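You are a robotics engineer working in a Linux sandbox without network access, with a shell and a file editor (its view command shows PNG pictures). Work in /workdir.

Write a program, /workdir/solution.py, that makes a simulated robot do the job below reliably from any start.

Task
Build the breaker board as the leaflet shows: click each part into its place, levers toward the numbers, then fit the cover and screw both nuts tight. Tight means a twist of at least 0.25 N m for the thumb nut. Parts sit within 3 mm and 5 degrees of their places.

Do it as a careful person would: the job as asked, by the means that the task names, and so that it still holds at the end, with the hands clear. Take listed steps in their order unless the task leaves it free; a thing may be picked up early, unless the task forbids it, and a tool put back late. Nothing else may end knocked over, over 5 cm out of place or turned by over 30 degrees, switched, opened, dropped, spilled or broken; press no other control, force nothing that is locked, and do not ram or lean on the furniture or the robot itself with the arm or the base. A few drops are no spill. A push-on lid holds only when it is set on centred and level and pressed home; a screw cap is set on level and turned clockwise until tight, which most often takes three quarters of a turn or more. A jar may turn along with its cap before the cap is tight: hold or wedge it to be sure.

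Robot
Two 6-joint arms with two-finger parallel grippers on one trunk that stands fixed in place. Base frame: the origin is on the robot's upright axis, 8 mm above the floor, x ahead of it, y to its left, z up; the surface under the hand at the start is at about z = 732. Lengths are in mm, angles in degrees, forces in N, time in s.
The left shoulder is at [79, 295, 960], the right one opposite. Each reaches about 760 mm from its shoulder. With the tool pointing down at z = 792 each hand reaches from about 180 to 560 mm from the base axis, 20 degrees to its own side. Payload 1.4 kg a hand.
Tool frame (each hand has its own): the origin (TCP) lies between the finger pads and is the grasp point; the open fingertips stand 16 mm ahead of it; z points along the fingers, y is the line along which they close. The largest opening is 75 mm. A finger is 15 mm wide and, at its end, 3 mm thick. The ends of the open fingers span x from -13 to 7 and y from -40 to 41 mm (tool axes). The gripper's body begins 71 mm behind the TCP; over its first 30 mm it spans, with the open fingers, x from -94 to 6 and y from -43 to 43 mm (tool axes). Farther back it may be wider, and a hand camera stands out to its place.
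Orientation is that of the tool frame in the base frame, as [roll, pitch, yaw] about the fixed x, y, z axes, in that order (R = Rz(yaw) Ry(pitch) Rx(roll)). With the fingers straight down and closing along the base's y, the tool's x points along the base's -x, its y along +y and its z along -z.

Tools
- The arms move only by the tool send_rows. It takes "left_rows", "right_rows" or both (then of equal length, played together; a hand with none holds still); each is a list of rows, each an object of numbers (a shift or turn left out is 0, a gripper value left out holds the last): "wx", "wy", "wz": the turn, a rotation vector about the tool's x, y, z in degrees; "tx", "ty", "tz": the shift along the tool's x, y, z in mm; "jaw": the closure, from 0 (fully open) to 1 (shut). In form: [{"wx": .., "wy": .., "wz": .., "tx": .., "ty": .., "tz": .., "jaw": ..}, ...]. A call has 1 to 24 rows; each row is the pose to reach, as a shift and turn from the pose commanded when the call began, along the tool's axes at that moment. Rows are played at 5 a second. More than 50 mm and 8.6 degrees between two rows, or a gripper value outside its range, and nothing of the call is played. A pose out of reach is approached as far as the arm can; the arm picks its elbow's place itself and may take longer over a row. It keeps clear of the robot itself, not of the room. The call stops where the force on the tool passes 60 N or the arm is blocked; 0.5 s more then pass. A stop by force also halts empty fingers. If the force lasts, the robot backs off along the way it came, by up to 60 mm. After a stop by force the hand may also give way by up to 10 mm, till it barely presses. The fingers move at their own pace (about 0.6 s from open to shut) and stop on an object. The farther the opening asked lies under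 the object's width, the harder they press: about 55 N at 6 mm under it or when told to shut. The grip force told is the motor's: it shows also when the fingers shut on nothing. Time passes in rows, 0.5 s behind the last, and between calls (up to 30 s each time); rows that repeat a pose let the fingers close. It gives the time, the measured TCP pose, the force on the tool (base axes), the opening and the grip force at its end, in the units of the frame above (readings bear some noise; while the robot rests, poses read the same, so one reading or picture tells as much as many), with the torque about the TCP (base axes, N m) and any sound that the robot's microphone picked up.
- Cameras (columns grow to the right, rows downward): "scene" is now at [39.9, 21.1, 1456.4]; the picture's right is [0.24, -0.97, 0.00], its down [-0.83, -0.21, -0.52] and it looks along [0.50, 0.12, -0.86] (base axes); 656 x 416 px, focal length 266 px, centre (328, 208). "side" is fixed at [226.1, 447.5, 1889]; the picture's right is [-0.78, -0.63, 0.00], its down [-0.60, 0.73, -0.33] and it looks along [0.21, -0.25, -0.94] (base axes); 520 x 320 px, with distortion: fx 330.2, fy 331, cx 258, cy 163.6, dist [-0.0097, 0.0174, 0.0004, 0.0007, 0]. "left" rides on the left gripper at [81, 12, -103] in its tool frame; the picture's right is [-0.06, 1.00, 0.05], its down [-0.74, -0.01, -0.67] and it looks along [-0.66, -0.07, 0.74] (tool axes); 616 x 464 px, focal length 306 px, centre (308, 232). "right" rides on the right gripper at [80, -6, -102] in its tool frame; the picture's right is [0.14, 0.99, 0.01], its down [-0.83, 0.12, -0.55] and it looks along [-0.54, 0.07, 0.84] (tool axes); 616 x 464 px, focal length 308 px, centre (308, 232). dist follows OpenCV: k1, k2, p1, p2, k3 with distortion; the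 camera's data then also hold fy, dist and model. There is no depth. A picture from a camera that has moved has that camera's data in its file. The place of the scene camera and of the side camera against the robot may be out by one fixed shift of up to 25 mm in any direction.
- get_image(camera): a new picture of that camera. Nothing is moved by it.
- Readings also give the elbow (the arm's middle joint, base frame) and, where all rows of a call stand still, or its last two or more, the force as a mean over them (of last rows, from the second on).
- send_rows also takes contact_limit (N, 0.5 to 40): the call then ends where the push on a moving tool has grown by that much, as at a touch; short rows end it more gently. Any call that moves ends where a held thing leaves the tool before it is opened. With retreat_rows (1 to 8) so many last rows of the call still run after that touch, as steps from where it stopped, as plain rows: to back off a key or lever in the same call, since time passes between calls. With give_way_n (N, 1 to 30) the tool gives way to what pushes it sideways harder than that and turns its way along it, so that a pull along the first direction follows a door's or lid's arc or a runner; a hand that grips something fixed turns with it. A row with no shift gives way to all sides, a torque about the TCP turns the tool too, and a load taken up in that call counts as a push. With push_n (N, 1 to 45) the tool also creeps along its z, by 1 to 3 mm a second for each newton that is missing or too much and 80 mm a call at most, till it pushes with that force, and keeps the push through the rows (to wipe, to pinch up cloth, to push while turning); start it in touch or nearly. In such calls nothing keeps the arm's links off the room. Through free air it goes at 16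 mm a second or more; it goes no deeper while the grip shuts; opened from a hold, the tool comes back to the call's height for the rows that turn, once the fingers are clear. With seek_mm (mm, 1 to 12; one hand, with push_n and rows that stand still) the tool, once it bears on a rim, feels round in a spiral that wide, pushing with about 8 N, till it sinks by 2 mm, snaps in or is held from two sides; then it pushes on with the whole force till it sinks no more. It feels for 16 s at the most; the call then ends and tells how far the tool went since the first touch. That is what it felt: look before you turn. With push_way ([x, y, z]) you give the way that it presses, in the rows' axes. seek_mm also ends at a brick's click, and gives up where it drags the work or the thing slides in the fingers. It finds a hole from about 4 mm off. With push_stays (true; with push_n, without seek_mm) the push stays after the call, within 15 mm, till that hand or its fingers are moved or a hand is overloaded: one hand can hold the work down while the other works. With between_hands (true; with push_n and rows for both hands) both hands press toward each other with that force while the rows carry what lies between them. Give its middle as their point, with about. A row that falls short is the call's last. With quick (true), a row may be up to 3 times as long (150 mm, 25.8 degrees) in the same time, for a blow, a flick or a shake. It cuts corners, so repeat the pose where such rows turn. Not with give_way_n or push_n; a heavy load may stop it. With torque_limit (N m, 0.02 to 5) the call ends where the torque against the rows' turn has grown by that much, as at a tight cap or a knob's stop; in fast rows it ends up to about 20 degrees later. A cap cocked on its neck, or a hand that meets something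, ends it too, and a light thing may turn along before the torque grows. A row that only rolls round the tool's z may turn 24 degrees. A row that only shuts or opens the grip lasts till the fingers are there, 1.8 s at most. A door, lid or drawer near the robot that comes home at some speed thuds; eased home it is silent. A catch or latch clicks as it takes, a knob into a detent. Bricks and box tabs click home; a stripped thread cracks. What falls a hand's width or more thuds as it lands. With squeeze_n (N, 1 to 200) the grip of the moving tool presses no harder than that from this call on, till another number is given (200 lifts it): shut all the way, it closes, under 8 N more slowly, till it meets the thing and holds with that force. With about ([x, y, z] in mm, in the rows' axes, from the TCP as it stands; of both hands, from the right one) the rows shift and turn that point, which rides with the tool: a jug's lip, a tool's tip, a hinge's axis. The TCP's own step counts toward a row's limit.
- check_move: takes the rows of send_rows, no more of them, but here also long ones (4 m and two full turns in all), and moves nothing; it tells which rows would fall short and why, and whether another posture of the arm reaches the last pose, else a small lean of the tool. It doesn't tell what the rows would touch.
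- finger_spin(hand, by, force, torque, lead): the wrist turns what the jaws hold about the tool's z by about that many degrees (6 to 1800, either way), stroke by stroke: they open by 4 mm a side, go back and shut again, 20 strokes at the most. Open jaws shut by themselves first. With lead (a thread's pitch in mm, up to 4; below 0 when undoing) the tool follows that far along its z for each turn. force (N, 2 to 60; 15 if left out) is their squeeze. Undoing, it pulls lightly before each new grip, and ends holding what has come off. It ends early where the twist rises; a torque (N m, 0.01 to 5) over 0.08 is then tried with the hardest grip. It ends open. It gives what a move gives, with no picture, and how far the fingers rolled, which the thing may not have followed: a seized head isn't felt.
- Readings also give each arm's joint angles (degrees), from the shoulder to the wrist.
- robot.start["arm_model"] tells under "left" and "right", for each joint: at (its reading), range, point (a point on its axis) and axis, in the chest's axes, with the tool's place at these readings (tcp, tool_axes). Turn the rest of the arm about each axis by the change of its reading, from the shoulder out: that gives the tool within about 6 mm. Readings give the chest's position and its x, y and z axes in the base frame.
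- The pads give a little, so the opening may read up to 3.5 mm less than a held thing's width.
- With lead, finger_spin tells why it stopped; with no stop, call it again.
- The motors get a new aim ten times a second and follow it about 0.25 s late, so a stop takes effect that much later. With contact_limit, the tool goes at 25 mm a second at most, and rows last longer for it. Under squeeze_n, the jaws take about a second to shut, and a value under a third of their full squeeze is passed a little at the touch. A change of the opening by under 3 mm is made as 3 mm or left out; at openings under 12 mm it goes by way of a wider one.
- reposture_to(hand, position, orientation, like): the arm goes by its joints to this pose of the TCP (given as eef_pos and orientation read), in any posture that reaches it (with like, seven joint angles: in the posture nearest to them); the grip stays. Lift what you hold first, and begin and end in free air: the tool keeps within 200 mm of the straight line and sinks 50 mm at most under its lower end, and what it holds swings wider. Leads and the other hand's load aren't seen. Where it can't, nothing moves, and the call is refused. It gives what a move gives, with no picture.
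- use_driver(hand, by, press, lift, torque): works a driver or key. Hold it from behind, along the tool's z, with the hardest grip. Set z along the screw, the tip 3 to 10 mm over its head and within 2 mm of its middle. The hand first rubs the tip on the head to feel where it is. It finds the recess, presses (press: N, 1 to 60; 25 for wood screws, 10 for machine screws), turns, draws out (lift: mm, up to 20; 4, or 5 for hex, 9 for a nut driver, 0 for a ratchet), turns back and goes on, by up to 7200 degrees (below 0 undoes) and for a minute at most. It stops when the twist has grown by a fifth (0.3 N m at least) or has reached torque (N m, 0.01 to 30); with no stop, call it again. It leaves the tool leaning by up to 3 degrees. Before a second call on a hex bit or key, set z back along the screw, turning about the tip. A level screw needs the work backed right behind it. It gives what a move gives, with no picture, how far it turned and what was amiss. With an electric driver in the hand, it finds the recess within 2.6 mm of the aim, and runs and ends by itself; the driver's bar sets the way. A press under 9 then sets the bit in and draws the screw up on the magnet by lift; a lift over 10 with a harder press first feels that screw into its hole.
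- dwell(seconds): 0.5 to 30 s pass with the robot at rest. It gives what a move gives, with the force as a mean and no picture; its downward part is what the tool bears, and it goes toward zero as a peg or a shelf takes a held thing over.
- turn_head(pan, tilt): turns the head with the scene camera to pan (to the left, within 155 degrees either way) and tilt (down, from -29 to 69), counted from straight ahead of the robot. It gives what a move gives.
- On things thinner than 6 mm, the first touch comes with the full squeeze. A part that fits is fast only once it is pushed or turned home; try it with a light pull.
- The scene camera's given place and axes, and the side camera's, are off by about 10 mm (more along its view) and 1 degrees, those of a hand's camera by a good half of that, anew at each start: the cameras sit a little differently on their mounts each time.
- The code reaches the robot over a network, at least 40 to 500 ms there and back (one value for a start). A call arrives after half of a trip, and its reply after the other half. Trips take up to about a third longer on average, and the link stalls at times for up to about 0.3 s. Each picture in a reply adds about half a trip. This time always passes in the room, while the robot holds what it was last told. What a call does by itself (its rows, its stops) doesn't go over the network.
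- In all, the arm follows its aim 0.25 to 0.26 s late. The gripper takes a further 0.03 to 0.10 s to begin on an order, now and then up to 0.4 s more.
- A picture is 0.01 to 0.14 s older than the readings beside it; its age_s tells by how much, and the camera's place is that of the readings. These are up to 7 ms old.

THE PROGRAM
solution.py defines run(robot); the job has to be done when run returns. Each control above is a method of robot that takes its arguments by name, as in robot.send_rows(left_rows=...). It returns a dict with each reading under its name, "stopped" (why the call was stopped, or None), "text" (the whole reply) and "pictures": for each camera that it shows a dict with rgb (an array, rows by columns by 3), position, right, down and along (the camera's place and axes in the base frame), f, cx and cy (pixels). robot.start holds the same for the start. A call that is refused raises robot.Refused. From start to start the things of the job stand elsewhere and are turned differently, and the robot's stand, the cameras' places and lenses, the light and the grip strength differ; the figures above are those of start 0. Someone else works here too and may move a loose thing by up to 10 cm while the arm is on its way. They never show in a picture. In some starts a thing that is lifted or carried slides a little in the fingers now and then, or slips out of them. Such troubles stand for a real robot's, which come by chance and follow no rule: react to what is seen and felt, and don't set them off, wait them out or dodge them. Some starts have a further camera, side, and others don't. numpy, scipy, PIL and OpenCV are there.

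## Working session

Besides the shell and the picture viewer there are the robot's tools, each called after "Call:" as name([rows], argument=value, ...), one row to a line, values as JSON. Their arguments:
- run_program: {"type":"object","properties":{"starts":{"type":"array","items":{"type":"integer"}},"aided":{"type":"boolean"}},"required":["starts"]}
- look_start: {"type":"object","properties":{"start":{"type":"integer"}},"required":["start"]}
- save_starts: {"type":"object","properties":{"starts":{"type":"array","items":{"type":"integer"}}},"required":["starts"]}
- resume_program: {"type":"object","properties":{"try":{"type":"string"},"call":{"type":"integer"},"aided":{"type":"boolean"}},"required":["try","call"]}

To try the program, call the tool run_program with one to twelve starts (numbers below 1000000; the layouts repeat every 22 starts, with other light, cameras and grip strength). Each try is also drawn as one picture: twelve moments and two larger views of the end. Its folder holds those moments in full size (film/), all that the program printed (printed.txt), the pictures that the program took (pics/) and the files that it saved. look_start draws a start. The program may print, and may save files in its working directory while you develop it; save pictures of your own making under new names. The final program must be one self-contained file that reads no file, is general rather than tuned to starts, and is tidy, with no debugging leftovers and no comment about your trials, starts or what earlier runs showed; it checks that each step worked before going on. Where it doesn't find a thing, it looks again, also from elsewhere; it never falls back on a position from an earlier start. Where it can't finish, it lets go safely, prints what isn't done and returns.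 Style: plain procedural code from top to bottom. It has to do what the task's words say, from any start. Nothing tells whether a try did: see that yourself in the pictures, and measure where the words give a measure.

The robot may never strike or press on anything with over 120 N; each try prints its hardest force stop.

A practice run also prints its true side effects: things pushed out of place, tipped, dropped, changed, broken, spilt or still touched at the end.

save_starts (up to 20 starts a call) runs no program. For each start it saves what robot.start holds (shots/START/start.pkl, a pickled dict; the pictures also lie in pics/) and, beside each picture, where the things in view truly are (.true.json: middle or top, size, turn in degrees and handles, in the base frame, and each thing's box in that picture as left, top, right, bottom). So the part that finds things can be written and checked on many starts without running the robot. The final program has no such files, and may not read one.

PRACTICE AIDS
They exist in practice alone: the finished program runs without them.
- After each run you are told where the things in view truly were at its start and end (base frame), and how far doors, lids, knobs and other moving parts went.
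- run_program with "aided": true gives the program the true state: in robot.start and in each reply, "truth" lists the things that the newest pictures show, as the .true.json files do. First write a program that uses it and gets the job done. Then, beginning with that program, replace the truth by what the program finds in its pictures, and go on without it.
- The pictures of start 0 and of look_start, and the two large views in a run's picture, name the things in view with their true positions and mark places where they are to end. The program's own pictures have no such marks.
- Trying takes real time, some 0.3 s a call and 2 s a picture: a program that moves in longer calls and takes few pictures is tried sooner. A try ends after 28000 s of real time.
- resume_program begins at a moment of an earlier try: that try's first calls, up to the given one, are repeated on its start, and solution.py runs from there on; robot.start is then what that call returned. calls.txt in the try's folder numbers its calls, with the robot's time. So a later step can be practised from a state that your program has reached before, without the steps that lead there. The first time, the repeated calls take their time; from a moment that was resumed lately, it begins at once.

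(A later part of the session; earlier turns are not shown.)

```bash
cd /workdir && cat src/50_motion.py src/80_job.py src/90_begin.py dev/hooks.py dev/e2.py dev/lib.py dev/build.py dev/show.py dev/plan.py
```

```text
# ---------------------------------------------------------------- moving

STIFFNESS = np.radians([78.0, 78.0, 78.0, 10.5, 10.5, 10.5])
BACKLASH = np.array([0.11, 0, 0, 0.1, 0.17, 0.08])
SAG_MOST = np.array([0.4, 1.5, 1.5, 3.0, 3.0, 1.0])
AIM_LOW, AIM_HIGH = np.array([-120, -80, -68, -87, -87, -117]), np.array([120, 115, 84, 87, 87, 117])


class Setback(Exception):
    """A step didn't go as planned."""


def read_pose(reply, hand):
    return pose(reply[hand + '_eef_pos'], Rotation.from_euler('xyz', reply[hand + '_orientation'], degrees=True).as_matrix())


def note_reply(reply):
    for hand, arm in S.arms.items():
        q = inverse(hand, read_pose(reply, hand))
        note_travel(arm, np.clip(arm.q, q - BACKLASH, q + BACKLASH))
        arm.gap, arm.force = reply[hand + '_finger_gap'], np.array(reply[hand + '_wrist_force'])
    S.reply = reply
    return reply


def friction(hand, q):
    """How far each joint trails its aim: the part that follows its motion, and the steady part."""
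    load = weight_torques(hand, q)
    return (np.array([0.4, 1.25 + 0.13 * (max(load[1], 3) - 9), 0.9, 1.25, 1.3, 0.9]),
            np.array([0, -0.27, -0.2, 0, 0, 0]) + S.arms[hand].sag)


def straining(hand, q, force, point=(0, 0, 0)):
    """How far the joints' aims must lie ahead for the tool to bear on a point of its frame with a force."""
    force = forward(hand, q)[:3, :3].T @ force
    slopes = adjoint(inv(pose(point))) @ jacobian(hand, q)
    return np.degrees(slopes[:3].T @ force) / 1000 / STIFFNESS


def play(aims, gaps=None, rest=2, **options):
    """Plays rows of joint aims for one hand or both, then some rows of rest; long steps are divided."""
    poses = {hand: [S.arms[hand].aim] for hand in aims}
    for i in range(max(len(rows) for rows in aims.values()) + rest):
        steps = {hand: (poses[hand][-1], forward(hand, rows[min(i, len(rows) - 1)].clip(AIM_LOW, AIM_HIGH)))
                 for hand, rows in aims.items()}
        changes = [twist(inv(A) @ B) for A, B in steps.values()]
        parts = 1 + int(max(max(size(change[:3]) / 49, size(change[3:]) / 8.4) for change in changes))
        for hand, (A, B) in steps.items():
            poses[hand] += [between(A, B, (k + 1) / parts) for k in range(parts)]
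    for first in range(1, len(poses[hand]), 24):
        rows = {}
        for hand in aims:
            back, jaw = inv(S.arms[hand].aim), {'jaw': float(1 - gaps[hand] / 75)} if gaps else {}
            rows[hand + '_rows'] = [dict(zip(('tx', 'ty', 'tz', 'wx', 'wy', 'wz'), twist(back @ T).tolist()), **jaw)
                                    for T in poses[hand][first:first + 24]]
        reply = note_reply(S.robot.send_rows(**rows, **options))
        cut = [hand for hand in aims if reply['stopped'] or hand + ' hand out of reach' in reply['text']]
        for hand in aims:
            S.arms[hand].aim = read_pose(reply, hand) if hand in cut else poses[hand][first:first + 24][-1]
        if cut:
            log('CUT', brief(reply))  #DEV
            raise Setback('a move was cut short')
    return reply


def lead(hand, path):
    """Aims that run ahead of a path of joint angles by what friction holds back."""
    path = np.array([S.arms[hand].q, *path])
    aims = []
    for i in range(1, len(path)):
        drag, sag = friction(hand, path[i])
        way = path[min(i + 1, len(path) - 1)] - path[max(0, min(i - 1, len(path) - 3))]
        aims.append(path[i] + sag + drag * np.clip(way / 0.08, -1, 1))
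    return aims


def line(hand, start, end, step):
    change = twist(inv(start) @ end)
    count = 1 + int(max(size(change[:3]) / step, size(change[3:]) / min(7, step / 3)))
    return [joints_for(hand, between(start, end, (i + 1) / count)) for i in range(count)]


def swing(start, end):
    count = 1 + int(np.abs(end - start).max() / 6)
    return list(np.linspace(start, end, count + 1)[1:])


def glide(hand, T, step=15.0, gap=None):
    play({hand: lead(hand, line(hand, tool_of(hand), T, step))}, None if gap is None else {hand: gap})


def relax(hand):
    """Sets the aim where the arm rests, so that it strains against nothing."""
    arm = S.arms[hand]
    start, end = inverse(hand, arm.aim), arm.q + friction(hand, arm.q)[1]
    play({hand: swing(start, end)})


def settle(hand, T, within=1.0, point=(0, 0, 8), upward=2.0, turning=1.0, drop=0.0, tries=6):
    """Brings a point of the tool to its place in the pose T, moving as few joints as will do. With a drop
    it stops that much higher, where the shoulder alone will bring it down. Gives the number of moves."""
    arm = S.arms[hand]
    level = adjoint(inv(pose(point, T[:3, :3].T)))
    if drop:
        arc = level @ jacobian(hand, arm.q)[:, 1]
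        level[:2] -= np.outer(arc[:2] / arc[2], level[2])
    level /= np.array([within, within, upward, 1.3, 1.3, turning])[:, None]
    choices = np.array(list(np.ndindex((2,) * 6))[1:], bool)
    for attempt in range(tries):
        miss = level @ twist(inv(tool_of(hand)) @ T) + [0, 0, drop / upward, 0, 0, 0]
        log('  settle', np.round(miss, 1), arm.sag)  #DEV
        if max(size(miss[:2]), *np.abs(miss[2:])) < 1:
            return attempt
        slopes, steps = level @ jacobian(hand, arm.q), np.zeros(choices.shape)
        for step, moving in zip(steps, choices):
            step[moving] = np.linalg.lstsq(slopes[:, moving], miss, rcond=None)[0]
        scatter = (size(slopes.T) * size(inv(jacobian(hand, arm.q)) * [1.2, 1.2, 1.2, 0.1, 0.1, 0.1])) ** 2
        step = steps[np.argmin(size(steps @ slopes.T - miss) ** 2 + 0.1 * choices @ scatter)]
        goal = arm.q + step
        drag, sag = friction(hand, goal)
        play({hand: [goal + sag + np.sign(step) * (drag - 0.05)]})
        log('  stepped', step, goal - arm.q)  #DEV
        arm.sag = np.clip(arm.sag + np.where(step != 0, 0.3 * np.clip(goal - arm.q, -1.5, 1.5), 0), -SAG_MOST, SAG_MOST)
    return tries


def bear_down(hand, depth, point, aside=None):
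    """Lowers the tool by the shoulder alone, while the wrist may draw it aside."""
    arm = S.arms[hand]
    slopes = adjoint(inv(pose(point, tool_of(hand)[:3, :3].T))) @ jacobian(hand, arm.q)
    drag, sag = friction(hand, arm.q)
    down = np.eye(6)[1] * (drag[1] - depth / slopes[2, 1])
    if aside is None:
        aims = np.linspace(np.eye(6)[1] * drag[1], down, 2 + int(depth / 4))[1:]
    else:
        step = np.r_[0, 0, 0, np.linalg.solve(slopes[[0, 1, 5], 3:], aside)]
        step += drag * np.clip(2.5 * step / np.abs(step).max(), -1, 1)
        aims = np.linspace(down + 0.3 * step, down + step, 8)
    play({hand: list(arm.q + sag + aims)})


def set_jaws(hand, gap, squeeze=200):
    note_reply(S.robot.send_rows(**{hand + '_rows': [{'jaw': float(1 - gap / 75)}]}, squeeze_n=squeeze))
    return S.arms[hand].gap
# ---------------------------------------------------------------- the job

STEPS = (('neutral bar', -SOCKET_X), ('earth bar', SOCKET_X), ('main switch', -100), ('earth leakage unit', -60),
         ('surge arrester', -30), ('stove breaker', -10), ('geyser breaker', 10), ('plug breaker', 30), ('plug breaker', 50),
         ('light breaker', 70), ('light breaker', 90), ('blanking module', 110), ('cover', 0), ('nut', -STUD_X), ('nut', STUD_X))


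def seats_of(kind, x):
    """The poses on the plate that count as the place of a kind of part."""
    y, z = {'cover': (0, PLATE_TOP), 'nut': (RAIL_Y, PLATE_TOP + COVER_TOP)}.get(kind, (SOCKET_Y if kind in BARS else RAIL_Y, PLATE_TOP))
    step = 30 if kind == 'nut' else 180 if kind in BARS or kind == 'blanking module' else 360
    return [pose(np.multiply((x, y, z), S.scale)) @ rot(2, angle) for angle in range(0, 360, step)]
def begin(robot):
    vars(S).clear()
    S.robot, S.random, S.shapes = robot, np.random.default_rng(1), make_shapes()
    S.doubt, S.unknowns, S.things, S.arms, S.scale = np.zeros((0, 0)), [], [], {}, 1.0
    S.grips, S.lane, S.turns = {}, np.zeros(GRID, np.uint8), Rotation.from_quat(S.random.normal(size=(8000, 4))).as_matrix()
    S.size, S.table = add_unknown(np.array([1.0]), [0.05]), add_unknown(np.array([738.0]), [10.0])
    for hand in HANDS:
        start = read_pose(robot.start, hand)
        S.arms[hand] = Record(aim=start, q=inverse(hand, start), sag=np.zeros(6), casts=[], drift=add_unknown(np.eye(4), DRIFT),
                              bend=add_unknown(np.zeros(10), [1.0, 1.2, 1.5, 2.0, 2.0, 2.5, 0.15, 0.2, 0.5, 0.5]),
                              mount=add_unknown(inv(start) @ told_pose(robot.start['pictures'][hand]), [3.5, 3.5, 8.0, 0.5, 0.5, 0.5]))
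    note_reply(robot.start)


import pickle, time, traceback
np.set_printoptions(precision=2, suppress=True, linewidth=200)
KIND={'breaker board back plate':'plate','breaker board cover':'cover','thumb nut':'nut'}
D=Record(t0=time.time(),f=None,calls=[],pics=0,n=0)
def kind_of(name): return KIND.get(name,name.replace(' circuit',''))
def log(*a):
    if D.f is None: D.f=open('log.txt','w')
    print('[%d %.0f/%.0f]'%(D.n,getattr(S,'reply',{}).get('clock',0),time.time()-D.t0),*a,file=D.f,flush=True)
def truth_pose(t):
    k=kind_of(t['name']);sh=S.shapes[k]
    T=rot(2,t['yaw'])@(np.eye(4) if t['tilt']<45 else rot(0,90) if 'bar' in k else rot(2,180)@rot(1,-90))
    T[:3,3]=t['centre']-T[:3,:3]@sh.middle*S.scale;T[2,3]-=carry(T,sh.box*S.scale)[:,2].min();return T
def note_fit(view,thing,fit,found):
    if fit is None: log('    fit',D.pics,thing.kind,None);return
    log('    fit',D.pics,thing.kind,'OK' if found else 'no','m%.2f n%d s%.1f'%(fit.match,fit.count,fit.strain),np.round(twist(inv(seen_from(view,thing)[0])@fit.T),1))
    with open('fits.pkl','ab') as f: pickle.dump((D.pics,thing.kind,found,fit.edges.pixel.astype('f4'),fit.weight.astype('f2')),f)
class Spy:
    def __init__(s,r): s.r=r;s.start=r.start;s.Refused=r.Refused
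    def __getattr__(s,name):
        def call(**k):
            r=getattr(s.r,name)(**k);D.n+=1
            if name=='get_image':
                D.pics+=1;D.truth=r.get('truth');p=r['pictures'][k['camera']]
                rec=dict(pic=D.pics,data={a:b for a,b in p.items() if a!='rgb'},truth=D.truth)
                cv2.imwrite('p%04d.jpg'%D.pics,p['rgb'][...,::-1],[cv2.IMWRITE_JPEG_QUALITY,97,cv2.IMWRITE_JPEG_SAMPLING_FACTOR,cv2.IMWRITE_JPEG_SAMPLING_FACTOR_444])
                with open('p%04d.pkl'%D.pics,'wb') as f: pickle.dump((k['camera'],rec,{a:b for a,b in vars(S).items() if a not in('robot','shapes','reply','grips','views')}),f)
            else:
                with open('calls.pkl','ab') as f: pickle.dump(dict(n=D.n,name=name,args=k,reply={a:b for a,b in r.items() if a not in('pictures','truth')},aim={h:S.arms[h].aim for h in HANDS}),f)
            return r
        return call
def from_truth():
    for t in S.robot.start['truth']:
        thing=add_thing(kind_of(t['name']));T=truth_pose(t);assign(thing,'table',T,level_doubt(thing,T,1.5,1.5,.3))
def the(kind,i=0): return [t for t in S.things if t.kind==kind][i]
def brief(r):
    import re
    return ' | '.join(l for l in r['text'].split('\n') if l.strip() and not re.match(r'(clock|left_|right_|chest|head|truth)',l))[:700]


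def goto(h,T,gap=None):
    return play({h:lead(h,swing(S.arms[h].q,joints_for(h,T)))},None if gap is None else {h:gap})
def st(h,tag):
    a=S.arms[h];T=tool_of(h);log(tag,'tip',np.round(carry(T,np.array([0,0,16.]))-[0,0,table_z()],1),'lag',np.round(inverse(h,a.aim)-a.q,2),'F',a.force,S.reply[h+'_torque'],'gap',a.gap,S.reply['stopped'])
def calib():
    for h in HANDS:
        s=SIDE[h]
        for p,yaw,tilt,gap in(([330,330*s,980],10*s,0,75),([330,200*s,960],-35*s,0,50),([430,250*s,900],-25*s,10,75)):
            goto(h,tool_down(p,yaw,tilt),gap);v=take_view(h);f=learn_mount(v);log('mount',f.match,twist(S.arms[h].mount.value));look(h,(),4)
        log(h,S.arms[h].bend.value,S.scale,table_z())
        goto(h,tool_down([300,350*s,950],0,0))
def rel(m,pl,seat): return np.round(twist(inv(pose_of(pl)@seat)@pose_of(m)),1)
def pick(h,m,G,gap):
    W=lambda up:shift(0,0,up)@pose_of(m)@G
    goto(h,W(100),gap);look(h,[m]);glide(h,W(35));look(h,[m]);settle(h,W(35),2.5,upward=5);glide(h,W(0),8);look(h,[m]);settle(h,W(0),1.5)
    relax(h);set_jaws(h,0);st(h,'gripped');assert S.arms[h].gap>35
    assign(m,h,inv(tool_of(h))@pose_of(m),spread(G,[1.5,2,1,2,2,2]));look(h,[m]);log('held',twist(m.place.value@G))
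    glide(h,shift(0,0,100)@tool_of(h));look(h,[m]);log('held',twist(m.place.value@G));return G
def push(h,m,T,F,n=2):
    q=joints_for(h,T);drag,sag=friction(h,q);way=np.clip((joints_for(h,shift(0,0,-5)@T)-q)/.3,-1,1)
    return play({h:[q+sag+drag*way+straining(h,q,np.array([0,0,-F]),m.place.value[:3,3])]*n})
def run(robot):
    begin(Spy(robot));from_truth()
    h='left';a=S.arms[h]
    for p,yaw,tilt,gap in(([330,330,980],10,0,75),([330,200,960],-35,0,50)):
        goto(h,tool_down(p,yaw,tilt),gap);learn_mount(take_view(h));look(h,(),4)
    pl=the('plate');three=abs(pose_of(pl)[0,3]-514)<2
    m=the('stove breaker') if three else max([t for t in S.things if t.kind=='plug breaker'],key=lambda t:pose_of(t)[1,3]);x=-10 if three else 30
    G=tool_down([0,0,64*S.scale],0);G=min([G,G@rot(2,180)],key=lambda g:abs(inverse(h,pose_of(m)@g)[5]+(30 if three else -20)));pick(h,m,G,65)
    seat=pose(np.array([x,RAIL_Y,PLATE_TOP])*S.scale)
    if inverse(h,pose_of(pl)@seat@G)[5]<0: seat=seat@rot(2,180);log('REVERSED')
    W=lambda dx,dy,up:pose_of(pl)@seat@shift(dx,dy,up)@inv(m.place.value)
    goto(h,W(0,0,100));look(h,[m,pl],0)
    for trial in range(8):
        foot=m.place.value[:3,3]
        glide(h,W(4,0,45),10);glide(h,W(4,0,17),10);n=[]
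        for k in range(4):
            look(h,[m,pl],0);n.append(settle(h,W(0,0,9.5),.7,foot,2.5,.6,7))
            if n[-1]==0: break
        log('ABOVE',n,rel(m,pl,seat))
        bear_down(h,rel(m,pl,seat)[2]-4,foot);look(h,[m,pl],0);log('  down',rel(m,pl,seat),a.force)
        for k in range(3):
            e=rel(m,pl,seat)
            if e[2]<5.7: break
            w=-(pose_of(pl)@seat)[:2,:2]@e[:2];w=w+unit(w)*(4+2*k)
            bear_down(h,4,foot,np.r_[w,-e[5]]);look(h,[m,pl],0);log('  slid',rel(m,pl,seat),a.force)
        push(h,m,tool_of(h),4);look(h,[m,pl],0);log('  pushed',rel(m,pl,seat),a.force,brief(S.reply)[64:])
        if 'snap' in S.reply['text'] or trial==7: break
        glide(h,shift(0,0,25)@tool_of(h))
    q=a.q.copy();drag,sag=friction(h,q)
    for F in(8,12,16,20,25,30,36):
        r=play({h:[q+sag+np.eye(6)[1]*drag+straining(h,q,np.array([0,0,-F]),foot)]},rest=0);log(F,a.force,brief(r)[64:])
        if 'snap' in r['text']: break
    play({h:[q+sag]});play({h:[q+sag+straining(h,q,np.array([0,0,3]),foot)]});look(h,[m,pl],0);log('SEEN',rel(m,pl,seat));relax(h)
    set_jaws(h,60);assign(m,pl,inv(pose_of(pl))@pose_of(m),np.eye(6)*.5)
    for k in range(3): glide(h,shift(0,0,40)@tool_of(h)@rot(2,-25*k));look(h,[m,pl],0);log('END',rel(m,pl,seat))
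import glob,pickle,sys,os
os.environ['OMP_NUM_THREADS']=os.environ['OPENBLAS_NUM_THREADS']='1'
for f in sorted(glob.glob('/workdir/src/*.py'))+['/workdir/dev/hooks.py']: exec(compile(open(f).read(),f,'exec'))
def log(*a): print(*a)
def stream(fn):
    with open(fn,'rb') as f:
        while True:
            try: yield pickle.load(f)
            except Exception: return
def rundir(r): return sorted(glob.glob('/workdir/runs/%s*'%r))[0] if '_' not in r or 'start' not in r else '/workdir/runs/'+r
def read_pose(r,h): return pose(r[h+'_eef_pos'],Rotation.from_euler('xyz',r[h+'_orientation'],degrees=True).as_matrix())
S.shapes=make_shapes()
import sys,glob,re
# build.py final | build.py <experiment file or ->
src=''.join(open(f).read().rstrip('\n')+'\n\n\n' for f in sorted(glob.glob('/workdir/src/*.py')))
if sys.argv[1]=='final': src=''.join(l for l in src.splitlines(True) if '#DEV' not in l).rstrip('\n')+'\n'
else: src+=open('/workdir/dev/hooks.py').read()+open(sys.argv[1]).read()
compile(src,'solution.py','exec');open('/workdir/solution.py','w').write(src);print(len(src.splitlines()),'lines')
exec(open('/workdir/dev/lib.py').read())
# show.py run scale cols [crop x0,y0,x1,y1] [raw] pics...
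a=sys.argv[1:];d=rundir(a[0]);k=float(a[1]);cols=int(a[2]);a=a[3:];crop=None
if ',' in a[0]: crop=[int(x) for x in a.pop(0).split(',')]
raw=a[0]=='raw' and a.pop(0)
ids=[j for x in a for j in(range(int(x.split('-')[0]),int(x.split('-')[-1])+1))]
F=[] if raw else [f for f in stream(d+'/fits.pkl') if f[0] in ids];ims=[]
for i in ids:
    im=cv2.imread(d+'/p%04d.jpg'%i)
    if im is None: continue
    im=cv2.resize(cv2.convertScaleAbs(im,alpha=min(1.8,100/np.median(im))),None,fx=k,fy=k,interpolation=cv2.INTER_CUBIC if k>1 else cv2.INTER_AREA)
    for f in F:
        if f[0]==i:
            for p,w in zip(f[3],f[4]): cv2.circle(im,tuple(np.int32(((p+.5)*k-.5)*16)),int(6*k),((0,255,0) if f[2] else (255,255,0)) if w>.15 else (0,0,255),-1,16,4)
    if crop: c=[int(x*k) for x in crop];im=im[c[1]:c[3],c[0]:c[2]].copy()
    cv2.putText(im,str(i),(3,14),0,.5,(0,255,255),1);ims.append(im)
H=max(i.shape[0] for i in ims);W=max(i.shape[1] for i in ims);M=np.zeros((H*-(-len(ims)//cols),W*min(cols,len(ims)),3),'u1')
for n,i in enumerate(ims): M[n//cols*H:n//cols*H+i.shape[0],n%cols*W:n%cols*W+i.shape[1]]=i
cv2.imwrite('/workdir/v/a.png',M)
exec(open('/workdir/dev/lib.py').read())
import json
L=json.load(open('/workdir/dev/layouts.json'))
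def setup(n):
    d=pickle.load(open(f'/workdir/shots/{n}/start.pkl','rb'));d['truth']=L[str(n)];begin(Record(start=d))
    p=[t for t in d['truth'] if 'plate' in t['name']][0];S.scale=p['size'][0]/300;S.size.value[:]=S.scale;S.table.value[:]=p['foot_top_z'][0]
    from_truth();S.plate=the('plate');learn_ground()
def put(t,T): t.place.value=inv(pose_of('table'))@T
def tilt(t,p): return int(round(np.degrees(np.arccos(np.clip(-(pose_of(t)@grips_of(t).tools[p.grip])[2,2],-1,1)))))
def snap():
    im=np.full(GRID+(3,),60,np.uint8);im[S.ground>0]=(110,140,170);im[S.lane>0]//=2
    for t in S.things:
        c=dict(red=(0,0,220),yellow=(0,220,230),purple=(200,0,150),orange=(0,130,255),green=(0,170,0),blue=(220,60,0),white=(255,255,255),black=(0,0,0),plate=(130,130,130),cover=(220,220,220),nut=(0,200,255))[MODULES[t.kind][0] if t.kind in MODULES else BARS.get(t.kind,t.kind)]
        fill(im,cells(outline(t)),c)
    return im.transpose(1,0,2)[::-1,::-1][60:270,40:410]
if __name__=='__main__':
  ims=[]
  for n in map(int,sys.argv[2:]):
    setup(n);t0=time.time();drag=plan_drag();S.lane=drag.lane;end=drag.path[-1];out=['%d: plate %s %.0f c%.0f w%.1f %s |'%(n,end[:2,3],bearing(end[:3,0]),drag.cost,work_cost(end),[tilt(S.plate,Record(grip=g)) for g in drag.grips.values()])]
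    def say(t,p): out.append('%s%s%s%d:%.0f'%(t.kind[:3]+t.kind[6:7],'>' if p.spot is not None else '!',p.hand[0],tilt(t,p),p.cost))
    for _ in range(10):
        ts=[t for t in things_in(S.lane) if t.kind!='cover']
        if not ts: break
        t=min(ts,key=lambda t:grip_costs(t,pose_of(t),obstacles(t)).min())
        p=plan_move(t,goal_costs(t,[end@s for k,x in STEPS if k==t.kind for s in seats_of(k,x)]),False);say(t,p)
        if np.isinf(p.cost): break
        put(t,p.spot)
    put(S.plate,end);ims.append(snap());S.lane=S.lane*0;out.append('|');done=set()
    for k,x in STEPS:
        seats=[end@s for s in seats_of(k,x)]
        t=min([t for t in S.things if t.kind==k and t.number not in done],key=lambda t:min((grip_costs(t,pose_of(t),obstacles(t))+goal_costs(t,seats)).min(),30+grip_costs(t,pose_of(t),obstacles(t)).min()))
        for _ in range(4):
            p=plan_move(t,goal_costs(t,seats))
            if p.spot is not None or p.cost>9: say(t,p)
            if p.spot is None: break
            put(t,p.spot)
        if k in BARS and grips_of(t).uses[p.grip]=='pass':
            giving,taking,near=passing_pairs(t);c=fit_costs(t,seats)[HANDS.index(OTHER[p.hand])];takes=np.full(len(c),np.inf);takes[taking]=c[taking]+near[list(giving).index(p.grip)]
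            out.append('(pass %.0f)'%plan_passing(t,p.hand,grips_of(t).tools[p.grip],takes)[0])
        put(t,seats[0]);done.add(t.number)
    print(' '.join(out),'%.0fs'%(time.time()-t0),flush=True)
  ims+=[ims[0]*0]*(-len(ims)%4);cv2.imwrite(sys.argv[1],np.vstack([np.hstack(ims[i:i+4]) for i in range(0,len(ims),4)]))
```

```bash
cd /workdir && cat src/60_planning.py
```

```text
# ---------------------------------------------------------------- choosing grips and places

WORK_LOW, WORK_HIGH = np.array([-80, -35, -50, -78, -68, -110]), np.array([80, 100, 76, 80, 68, 110])
CARRY_HEIGHT, CELL, GRID = 100.0, 4.0, (450, 300)
REGRIP_COST = 7.0


def gripper_balls(hand, gaps):
    """Middles (one set for each opening) and radii of balls that fill a gripper, its wrist and its camera."""
    balls = []
    for z, back, thick in ((14.5, -8, 3), (9, -13, 4.2), (3, -18, 5.2), (-4, -24, 6.5), (-12, -31, 8.2),
                           (-21, -40, 12), (-32, -56, 16.5), (-46, -90, 21)):
        for x in np.linspace(back + thick / 2, 7 - thick / 2, 2 + int((7 - back - thick) / max(thick, 11))):
            balls += [(x, k * thick / 2, z, thick / 2, k) for k in (-1, 1)]
    balls += [(x, y, -71, 21, 0) for x in (-78, -55, -33, -10) for y in (-29, 0, 29)]
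    balls += [(-44, 0, -110, 34, 0), (-44, 0, -165, 52, 0)]
    balls.append((*carry(S.arms[hand].mount.value, np.array([0, 0, -11.0])), 21, 0))
    balls = np.array(balls)
    return balls[:, :3] + np.multiply.outer(np.asarray(gaps) / 2, balls[:, 4:] * [0, 1, 0]), balls[:, 3]


def blocks_of(shape, T):
    thick = (shape.high - shape.low).min(1) > 2
    return [(inv(T @ pose((low + high) / 2)), (high - low) / 2)
            for low, high in zip(shape.low[thick] * S.scale, shape.high[thick] * S.scale)]


def obstacles(*without):
    return [block for thing in known_things() if thing.parent not in HANDS and not any(thing is other for other in without)
            for block in blocks_of(thing.shape, pose_of(thing))]


def clearance(middles, radii, blocks):
    """How far each set of balls stays from the blocks."""
    least = np.full(len(middles), 99.0)
    for back, half in blocks:
        near = size(carry(back, middles[:, 0])) < size(half) + 240
        out = np.abs(carry(back, middles[near])) - half
        least[near] = np.minimum(least[near], (size(np.maximum(out, 0)) - radii).min(1))
    return least


def tightness(room):
    return np.where(room > 1, 16 * np.exp(-np.maximum(room, 0) / 4), np.inf)


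def opening_for(width):
    return np.minimum(width + 20, 75)


def grip_families(kind):
    """Where a thing can be pinched: the point, the turn that lays y along the closing line, width, cost and use."""
    across_x, across_y, across_z = rot(2, 90), np.eye(4), rot(0, 90)
    if kind in MODULES:
        w = MODULES[kind][1]
        return ([((0, 0, 56), across_y, 45, 0, 'fit')]
                + [((x, 0, 58.5), across_y, 45, 0.5, 'fit') for x in (0, 0.4 * w, -0.4 * w)]
                + [((0, y, z), across_x, 2 * w, cost, 'move') for y, z, cost in ((0, 42, 0), (0, 56, 1), (-28, 35, 2), (28, 35, 2))]
                + [((x, y, 22), across_z, 44, 2, 'move') for x in (0.4 * w, -0.4 * w) for y in (-35, 35)])
    if kind in BARS:
        return ([((x, 0, 18), across_y, 11.4, abs(x) / 6, 'fit') for x in (0, -7, 7)]
                + [((x, y, 14), across_z, BAR_TOP, abs(x) / 25, 'pass') for x in (0, -23, 23) for y in (-4, 4)])
    if kind == 'nut':
        return [((0, 0, z), rot(2, angle), 22.9, 0, 'fit') for angle in range(0, 180, 15) for z in (10, 11.5)]
    if kind == 'cover':
        return ([((0, 36.8, 61.5), across_y, 12.7, 0, 'fit')]
                + [((x, 36.8, 61.5), across_y, 12.7, 0, 'move') for x in (-32, 32)]
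                + [((x, RAIL_Y, 45), across_x, 29, 1, 'move') for x in (-135.5, 135.5)]
                + [((x, -55.3, 45), across_y, 39.4, 1 + abs(x) / 100, 'move') for x in (-85, -45, 0, 45, 85)])
    return [((x, RAIL_Y, 44), rot(2, angle), 11, 0, 'move') for x in (-STUD_X, STUD_X) for angle in range(0, 180, 15)]


def grips_of(thing):
    """All grips on a kind of thing, as tool poses in its frame."""
    if thing.kind not in S.grips:
        rows = [(pose(np.multiply(point, S.scale)) @ across @ rot(2, flip) @ rot(1, angle) @ shift(0, 0, -8),
                 width * S.scale, cost, use) for point, across, width, cost, use in grip_families(thing.kind)
                for flip in (0, 180) for angle in np.arange(0, 360, 7.5)]
        tools, widths, costs, uses = (np.array(column) for column in zip(*rows))
        middles, radii = gripper_balls('left', opening_for(widths))
        room = clearance(carry(tools, middles), radii, blocks_of(thing.shape, np.eye(4)))
        keep = room > 0.5
        S.grips[thing.kind] = Record(tools=tools[keep], widths=widths[keep], uses=uses[keep],
                                     costs=(costs + 3 * ramp(room, 4, 0))[keep])
    return S.grips[thing.kind]


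def posture_cost(hand, tools):
    q = inverse(hand, tools)
    margin = np.minimum(q - WORK_LOW, WORK_HIGH - q)
    cost = ramp(margin, 18, 0) ** 2 @ [2, 2, 2, 1, 2, 1.5] + 6 * ramp(q[..., 2], 15, -50) ** 2
    wrist, camera = (tools[..., :3, 3] + tools[..., :3, :3] @ point for point in (-np.array(TOOL), np.array([88, 0, -112])))
    clear = (size((wrist - SHOULDER[hand])[..., :2]) > 170) & (size((camera - SHOULDER[hand])[..., :2]) > 130)
    return np.where((margin.min(-1) > 0) & clear & (wrist[..., 0] > 150) & (camera[..., 0] > 130), cost, np.inf)


def reach_cost(hand, tools):
    """The cost of the postures at tool poses and above them."""
    return posture_cost(hand, tools) + 0.2 * posture_cost(hand, shift(0, 0, 90) @ tools)


def table_cost(hand, tools, widths):
    middles, radii = gripper_balls(hand, opening_for(widths))
    room = (middles * tools[:, None, 2, :3]).sum(2) + tools[:, 2, 3:] - radii - table_z()
    tips, rest = room[:, radii < 3].min(1), room[:, radii > 5].min(1)
    upright = (tips > -0.5) & (np.abs(tools[:, 2, 1]) < 0.6) & (tools[:, 2, 2] < -0.3)
    return np.where(upright, 2 * ramp(tips, 2, -1) + 0.5 * tightness(rest) + 2 * (1 + tools[:, 2, 2]), np.inf)


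def crowding_cost(hand, tools, widths, blocks):
    middles, radii = gripper_balls(hand, opening_for(widths))
    return tightness(clearance(carry(tools, middles), radii, blocks))


def grip_costs(thing, T, blocks, before=0.0):
    """For both hands, the cost of each grip on the thing at the pose T, added to a cost before."""
    grips = grips_of(thing)
    tools, costs = T @ grips.tools, np.zeros((2, len(grips.costs))) + grips.costs / 2 + before
    for hand, cost in zip(HANDS, costs):
        cost += reach_cost(hand, tools)
        live = np.isfinite(cost)
        cost[live] += table_cost(hand, tools[live], grips.widths[live])
        live = np.isfinite(cost)
        cost[live] += crowding_cost(hand, tools[live], grips.widths[live], blocks)
    return costs


def resting_poses(kind):
    """The ways a thing can lie on the table, with its middle over the origin; upright comes first."""
    turns = [np.eye(4)]
    if kind in MODULES:
        turns += [rot(1, 90), rot(1, -90), rot(0, 90), rot(0, -90)] + [rot(1, 180)] * (kind == 'blanking module')
    if kind in BARS:
        turns += [rot(0, 90), rot(0, -90)]
    shape = S.shapes[kind]
    return [shift(0, 0, np.ptp(carry(T, shape.box)[:, 2]) * S.scale / 2) @ T @ pose(-shape.middle * S.scale) for T in turns]


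def cells(points):
    return points[..., :2] / CELL + [0, GRID[0] / 2]


def outline(thing, T=None):
    return carry(pose_of(thing) if T is None else T, thing.shape.box * S.scale)


def room_map(*without):
    """The distance from each cell of the table to the nearest thing or kept lane."""
    free = 1 - S.lane
    for thing in known_things():
        if thing.parent not in HANDS and not any(thing is other for other in without):
            fill(free, cells(outline(thing)), 0)
    return cv2.distanceTransform(free, cv2.DIST_L2, 5) * CELL


def learn_ground():
    """The table is known to lie between the things that stand on it."""
    inside = np.zeros(GRID, np.uint8)
    fill(inside, cells(np.concatenate([outline(thing) for thing in known_things()])), 1)
    S.ground = CELL * (cv2.distanceTransform(inside, cv2.DIST_L2, 5) - cv2.distanceTransform(1 - inside, cv2.DIST_L2, 5))


def footprint(thing, rest):
    """Points in the thing's frame that cover the table under it in a resting pose."""
    half = outline(thing, rest).max(0)
    xs, ys = (np.linspace(-reach, reach, 2 + int(reach / 12)) for reach in half[:2])
    return carry(inv(rest), np.array([(x, y, 0) for x in xs for y in ys]))


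def free_spots(thing):
    """For each resting pose: poses on free table, and their costs."""
    room, groups = room_map(thing), []
    rows, columns = np.nonzero((room > 20) & (S.ground > 4) & (np.arange(GRID[1]) * CELL < 620))
    for rest in resting_poses(thing.kind)[:3] if len(rows) else ():
        chosen = S.random.integers(0, len(rows), 6000)
        spots = rot(2, S.random.uniform(-180, 180, len(chosen)))
        spots[:, :3, 3] = np.c_[columns[chosen] * CELL, (rows[chosen] - GRID[0] / 2) * CELL, np.full(len(chosen), table_z())]
        under = cells(carry(spots @ rest, footprint(thing, rest)))
        inside = sample(S.ground, under)
        costs = (tightness((sample(room, under).min(1) - 8) / 2.5) + size(spots[:, :2, 3] - middle_of(thing)[:2]) / 400
                 + np.where(inside.min(1) > -0.3 * size(thing.shape.box[0] - thing.shape.middle) - 8,
                            3 * ramp(inside.min(1), 5, -25), np.inf))
        keep = np.flatnonzero(np.isfinite(costs))[:1500]
        groups.append((shift(0, 0, table_z()) @ rest, spots[keep] @ rest, costs[keep]))
    return groups


def rough_costs(thing, costs, rest, spots):
    """The least cost of any of the rated grips at each spot, other things left aside."""
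    grips, least = grips_of(thing), np.full(len(spots), np.inf)
    for hand, cost in zip(HANDS, costs):
        cost = cost + table_cost(hand, rest @ grips.tools, grips.widths)
        for i in np.argsort(cost)[:16]:
            if np.isfinite(cost[i]):
                least = np.minimum(least, cost[i] + reach_cost(hand, spots @ grips.tools[i]))
    return least


def slide_path(thing, start, end):
    """Poses along which a thing is drawn over the table: it turns only once it is well on its way."""
    middle = pose(thing.shape.middle * S.scale)
    return [pose(between(start @ middle, end @ middle, part)[:3, 3], between(start, end, part ** 2)[:3, :3]) @ inv(middle)
            for part in np.linspace(0, 1, 13)[1:]]


def slide_costs(thing, spot, picks, blocks, room):
    path = np.array(slide_path(thing, pose_of(thing), spot))
    touching = (sample(room, cells(carry(path, footprint(thing, resting_poses(thing.kind)[0])))) < 5).any(1)
    costs = grip_costs(thing, spot, blocks, picks) + 12 * touching.sum()
    for T in path[2:-1:3]:
        costs = np.maximum(costs, grip_costs(thing, T, blocks, np.where(np.isfinite(costs), picks, np.inf)))
    return costs


def as_plan(costs, spot=None, extra=0.0):
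    side, grip = np.unravel_index(costs.argmin(), costs.shape)
    return Record(hand=HANDS[side], grip=grip, spot=spot, cost=costs.min() + extra)


def plan_move(thing, goal, direct=True):
    """The next grip, and the spot to set the thing down at unless the grip serves the goal at once."""
    blocks = obstacles(thing)
    picks = grip_costs(thing, pose_of(thing), blocks, thing.tried)
    best = as_plan(picks + goal, extra=0 if direct else np.inf)
    if best.cost < picks.min() + goal.min() + REGRIP_COST or np.isinf(picks.min()):
        return best
    groups, room = free_spots(thing), room_map(thing)
    if not groups:
        return best
    spots, costs = (np.concatenate([group[k] for group in groups]) for k in (1, 2))
    there = np.concatenate([rough_costs(thing, picks, *group[:2]) for group in groups])
    for _ in range(3):
        onward = costs + REGRIP_COST + np.concatenate([rough_costs(thing, goal, *group[:2]) for group in groups])
        for i in np.argsort(there + onward)[:120]:
            if there[i] + onward[i] < best.cost - 1.5:
                move = (slide_costs(thing, spots[i], picks, blocks, room) if thing.kind == 'cover'
                        else grip_costs(thing, spots[i], blocks, picks))
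                plan = as_plan(move, spots[i], costs[i] + REGRIP_COST + grip_costs(thing, spots[i], blocks, goal).min())
                best = min(best, plan, key=lambda option: option.cost)
        if best.cost < picks.min() + onward.min() + REGRIP_COST + 6 or np.isinf(onward.min(initial=np.inf)):
            break
        varied = np.argsort(onward + S.random.uniform(0, 12, len(onward)))[:30]
        goal = np.min([grip_costs(thing, spots[i], blocks, onward[i]) for i in varied], 0)
    return best


def fit_costs(thing, seats):
    """The cost of each grip for putting the thing into the best of these poses."""
    grips = grips_of(thing)
    lean = np.degrees(np.arccos(np.clip(-grips.tools[:, 2, 2], -1, 1)))
    costs = np.where((grips.uses == 'fit') & (lean < (1 if thing.kind == 'nut' else 40)), (lean / 25) ** 4, np.inf)
    blocks = obstacles(thing, *([S.plate] if S.lane.any() else []))
    return np.min([grip_costs(thing, seat, [] if S.lane.any() else blocks, costs) for seat in seats], 0)


def passing_pairs(thing):
    """Grips to give and to take a thing by, and how near the two grippers come for each pair."""
    grips = grips_of(thing)
    if not hasattr(grips, 'pairs'):
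        giving = np.flatnonzero((grips.uses == 'pass') & (grips.tools[:, 1, 2] * grips.tools[:, 1, 3] < -5))
        taking = np.flatnonzero((grips.uses == 'fit') & (grips.tools[:, 2, 2] < -0.85))
        middles, radii = gripper_balls('left', opening_for(grips.widths) + 6)
        balls = carry(grips.tools, middles)
        room = np.array([[(cdist(balls[a], balls[b]) - radii - radii[:, None]).min() for b in taking] for a in giving])
        grips.pairs = giving, taking, tightness(room)
    return grips.pairs


def plan_passing(thing, giver, held, takes):
    """The best of the rated grips for the other hand, the thing's pose at the meeting, and the cost."""
    best = (np.inf, None, None)
    meetings = np.tile(np.eye(4), (len(S.turns), 1, 1))
    meetings[:, :3, :3], meetings[:, :3, 3] = S.turns, (370, 0, table_z() + 175)
    giving = posture_cost(giver, meetings @ held) + 0.3 * posture_cost(giver, meetings @ held @ shift(0, 0, -50))
    meetings, giving = meetings[np.isfinite(giving)], giving[np.isfinite(giving)]
    for i in np.argsort(takes)[:6]:
        tools = meetings @ grips_of(thing).tools[i]
        costs = takes[i] + giving + posture_cost(OTHER[giver], tools) + 0.3 * posture_cost(OTHER[giver], tools @ shift(0, 0, -60))
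        for hand, T in ((giver, meetings @ held), (OTHER[giver], tools)):
            wrist = -T[:, :3, :3] @ np.array(TOOL)
            costs += 8 * ramp(wrist[:, 1] * SIDE[hand], 120, 60) + 8 * ramp(wrist[:, 2], 70, -10)
            costs[(wrist[:, 1] * SIDE[hand] < 50) | (wrist[:, 2] < -10)] = np.inf
        if costs.min(initial=np.inf) < best[0]:
            best = (costs.min(), i, meetings[costs.argmin()])
    return best


def goal_costs(thing, seats):
    """As fit_costs, but a bar may also get there by way of the other hand."""
    costs = fit_costs(thing, seats)
    if thing.kind in BARS:
        giving, taking, near = passing_pairs(thing)
        costs[:, giving] = (near + costs[::-1, None, taking]).min(2) + 4
    return costs


def lane_of(drag):
    """The cells that the plate and the low parts of the grippers sweep."""
    lane = np.zeros(GRID, np.uint8)
    for T in [pose_of(S.plate)] + drag.path:
        fill(lane, cells(outline(S.plate, T)), 1)
        for hand, grip in drag.grips.items():
            middles, radii = gripper_balls(hand, 30.0)
            middles = carry(T @ grips_of(S.plate).tools[grip], middles)
            fill(lane, cells(middles[middles[:, 2] - radii < table_z() + 84]), 1)
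    return cv2.dilate(lane, cv2.getStructuringElement(cv2.MORPH_ELLIPSE, (7, 7)))


def things_in(lane):
    def crosses(thing):
        own = np.zeros(GRID, np.uint8)
        fill(own, cells(outline(thing)), 1)
        return (own & lane).any()
    return [thing for thing in known_things() if thing.parent == 'table' and thing is not S.plate and crosses(thing)]


def work_cost(T):
    """How awkward the plate's far ends are for the hands when it has the pose T."""
    along = T[:3, 0] * np.sign(T[1, 0])
    ends = [(hand, T[:3, 3] - 105 * S.scale * SIDE[hand] * along + [0, 0, 72], bearing(-SIDE[hand] * along)) for hand in HANDS]
    return sum(min(posture_cost(hand, tool_down(place, heading, 22)), 12) for hand, place, heading in ends)


def plan_drag():
    """Where both hands are to draw the plate by its studs, so that each of them reaches all of its slots."""
    start, grips, drags = pose_of(S.plate), grips_of(S.plate), []
    sides = np.sign(grips.tools[:, 0, 3] * start[1, 0]) * [[1], [-1]]
    picks = grip_costs(S.plate, start, [], np.where(sides > 0, 0, np.inf))
    picks += np.minimum(grip_costs(S.plate, start, obstacles(S.plate)), 20)
    for x in (330, 355, 380, 405, 430):
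        for y in (-50, -25, 0, 25, 50):
            for heading in (-10, 0, 10):
                end = shift(x, y, table_z()) @ rot(2, heading + 90 * np.sign(start[1, 0]))
                costs = grip_costs(S.plate, end, [], picks)
                drag = Record(path=slide_path(S.plate, start, end), grips=dict(zip(HANDS, costs.argmin(1))))
                drag.lane = lane_of(drag)
                crossed = things_in(drag.lane)
                drag.cost = (0.3 * costs.min(1).sum() + 2.5 * work_cost(end) + abs(heading) / 20
                             + 30 * ramp(sample(S.ground, cells(end[None, :3, 3]))[0], 60, 15)
                             + sum(12 if thing.kind == 'cover' else 2 for thing in crossed))
                drags.append(drag)
    return min(drags, key=lambda drag: drag.cost)
```

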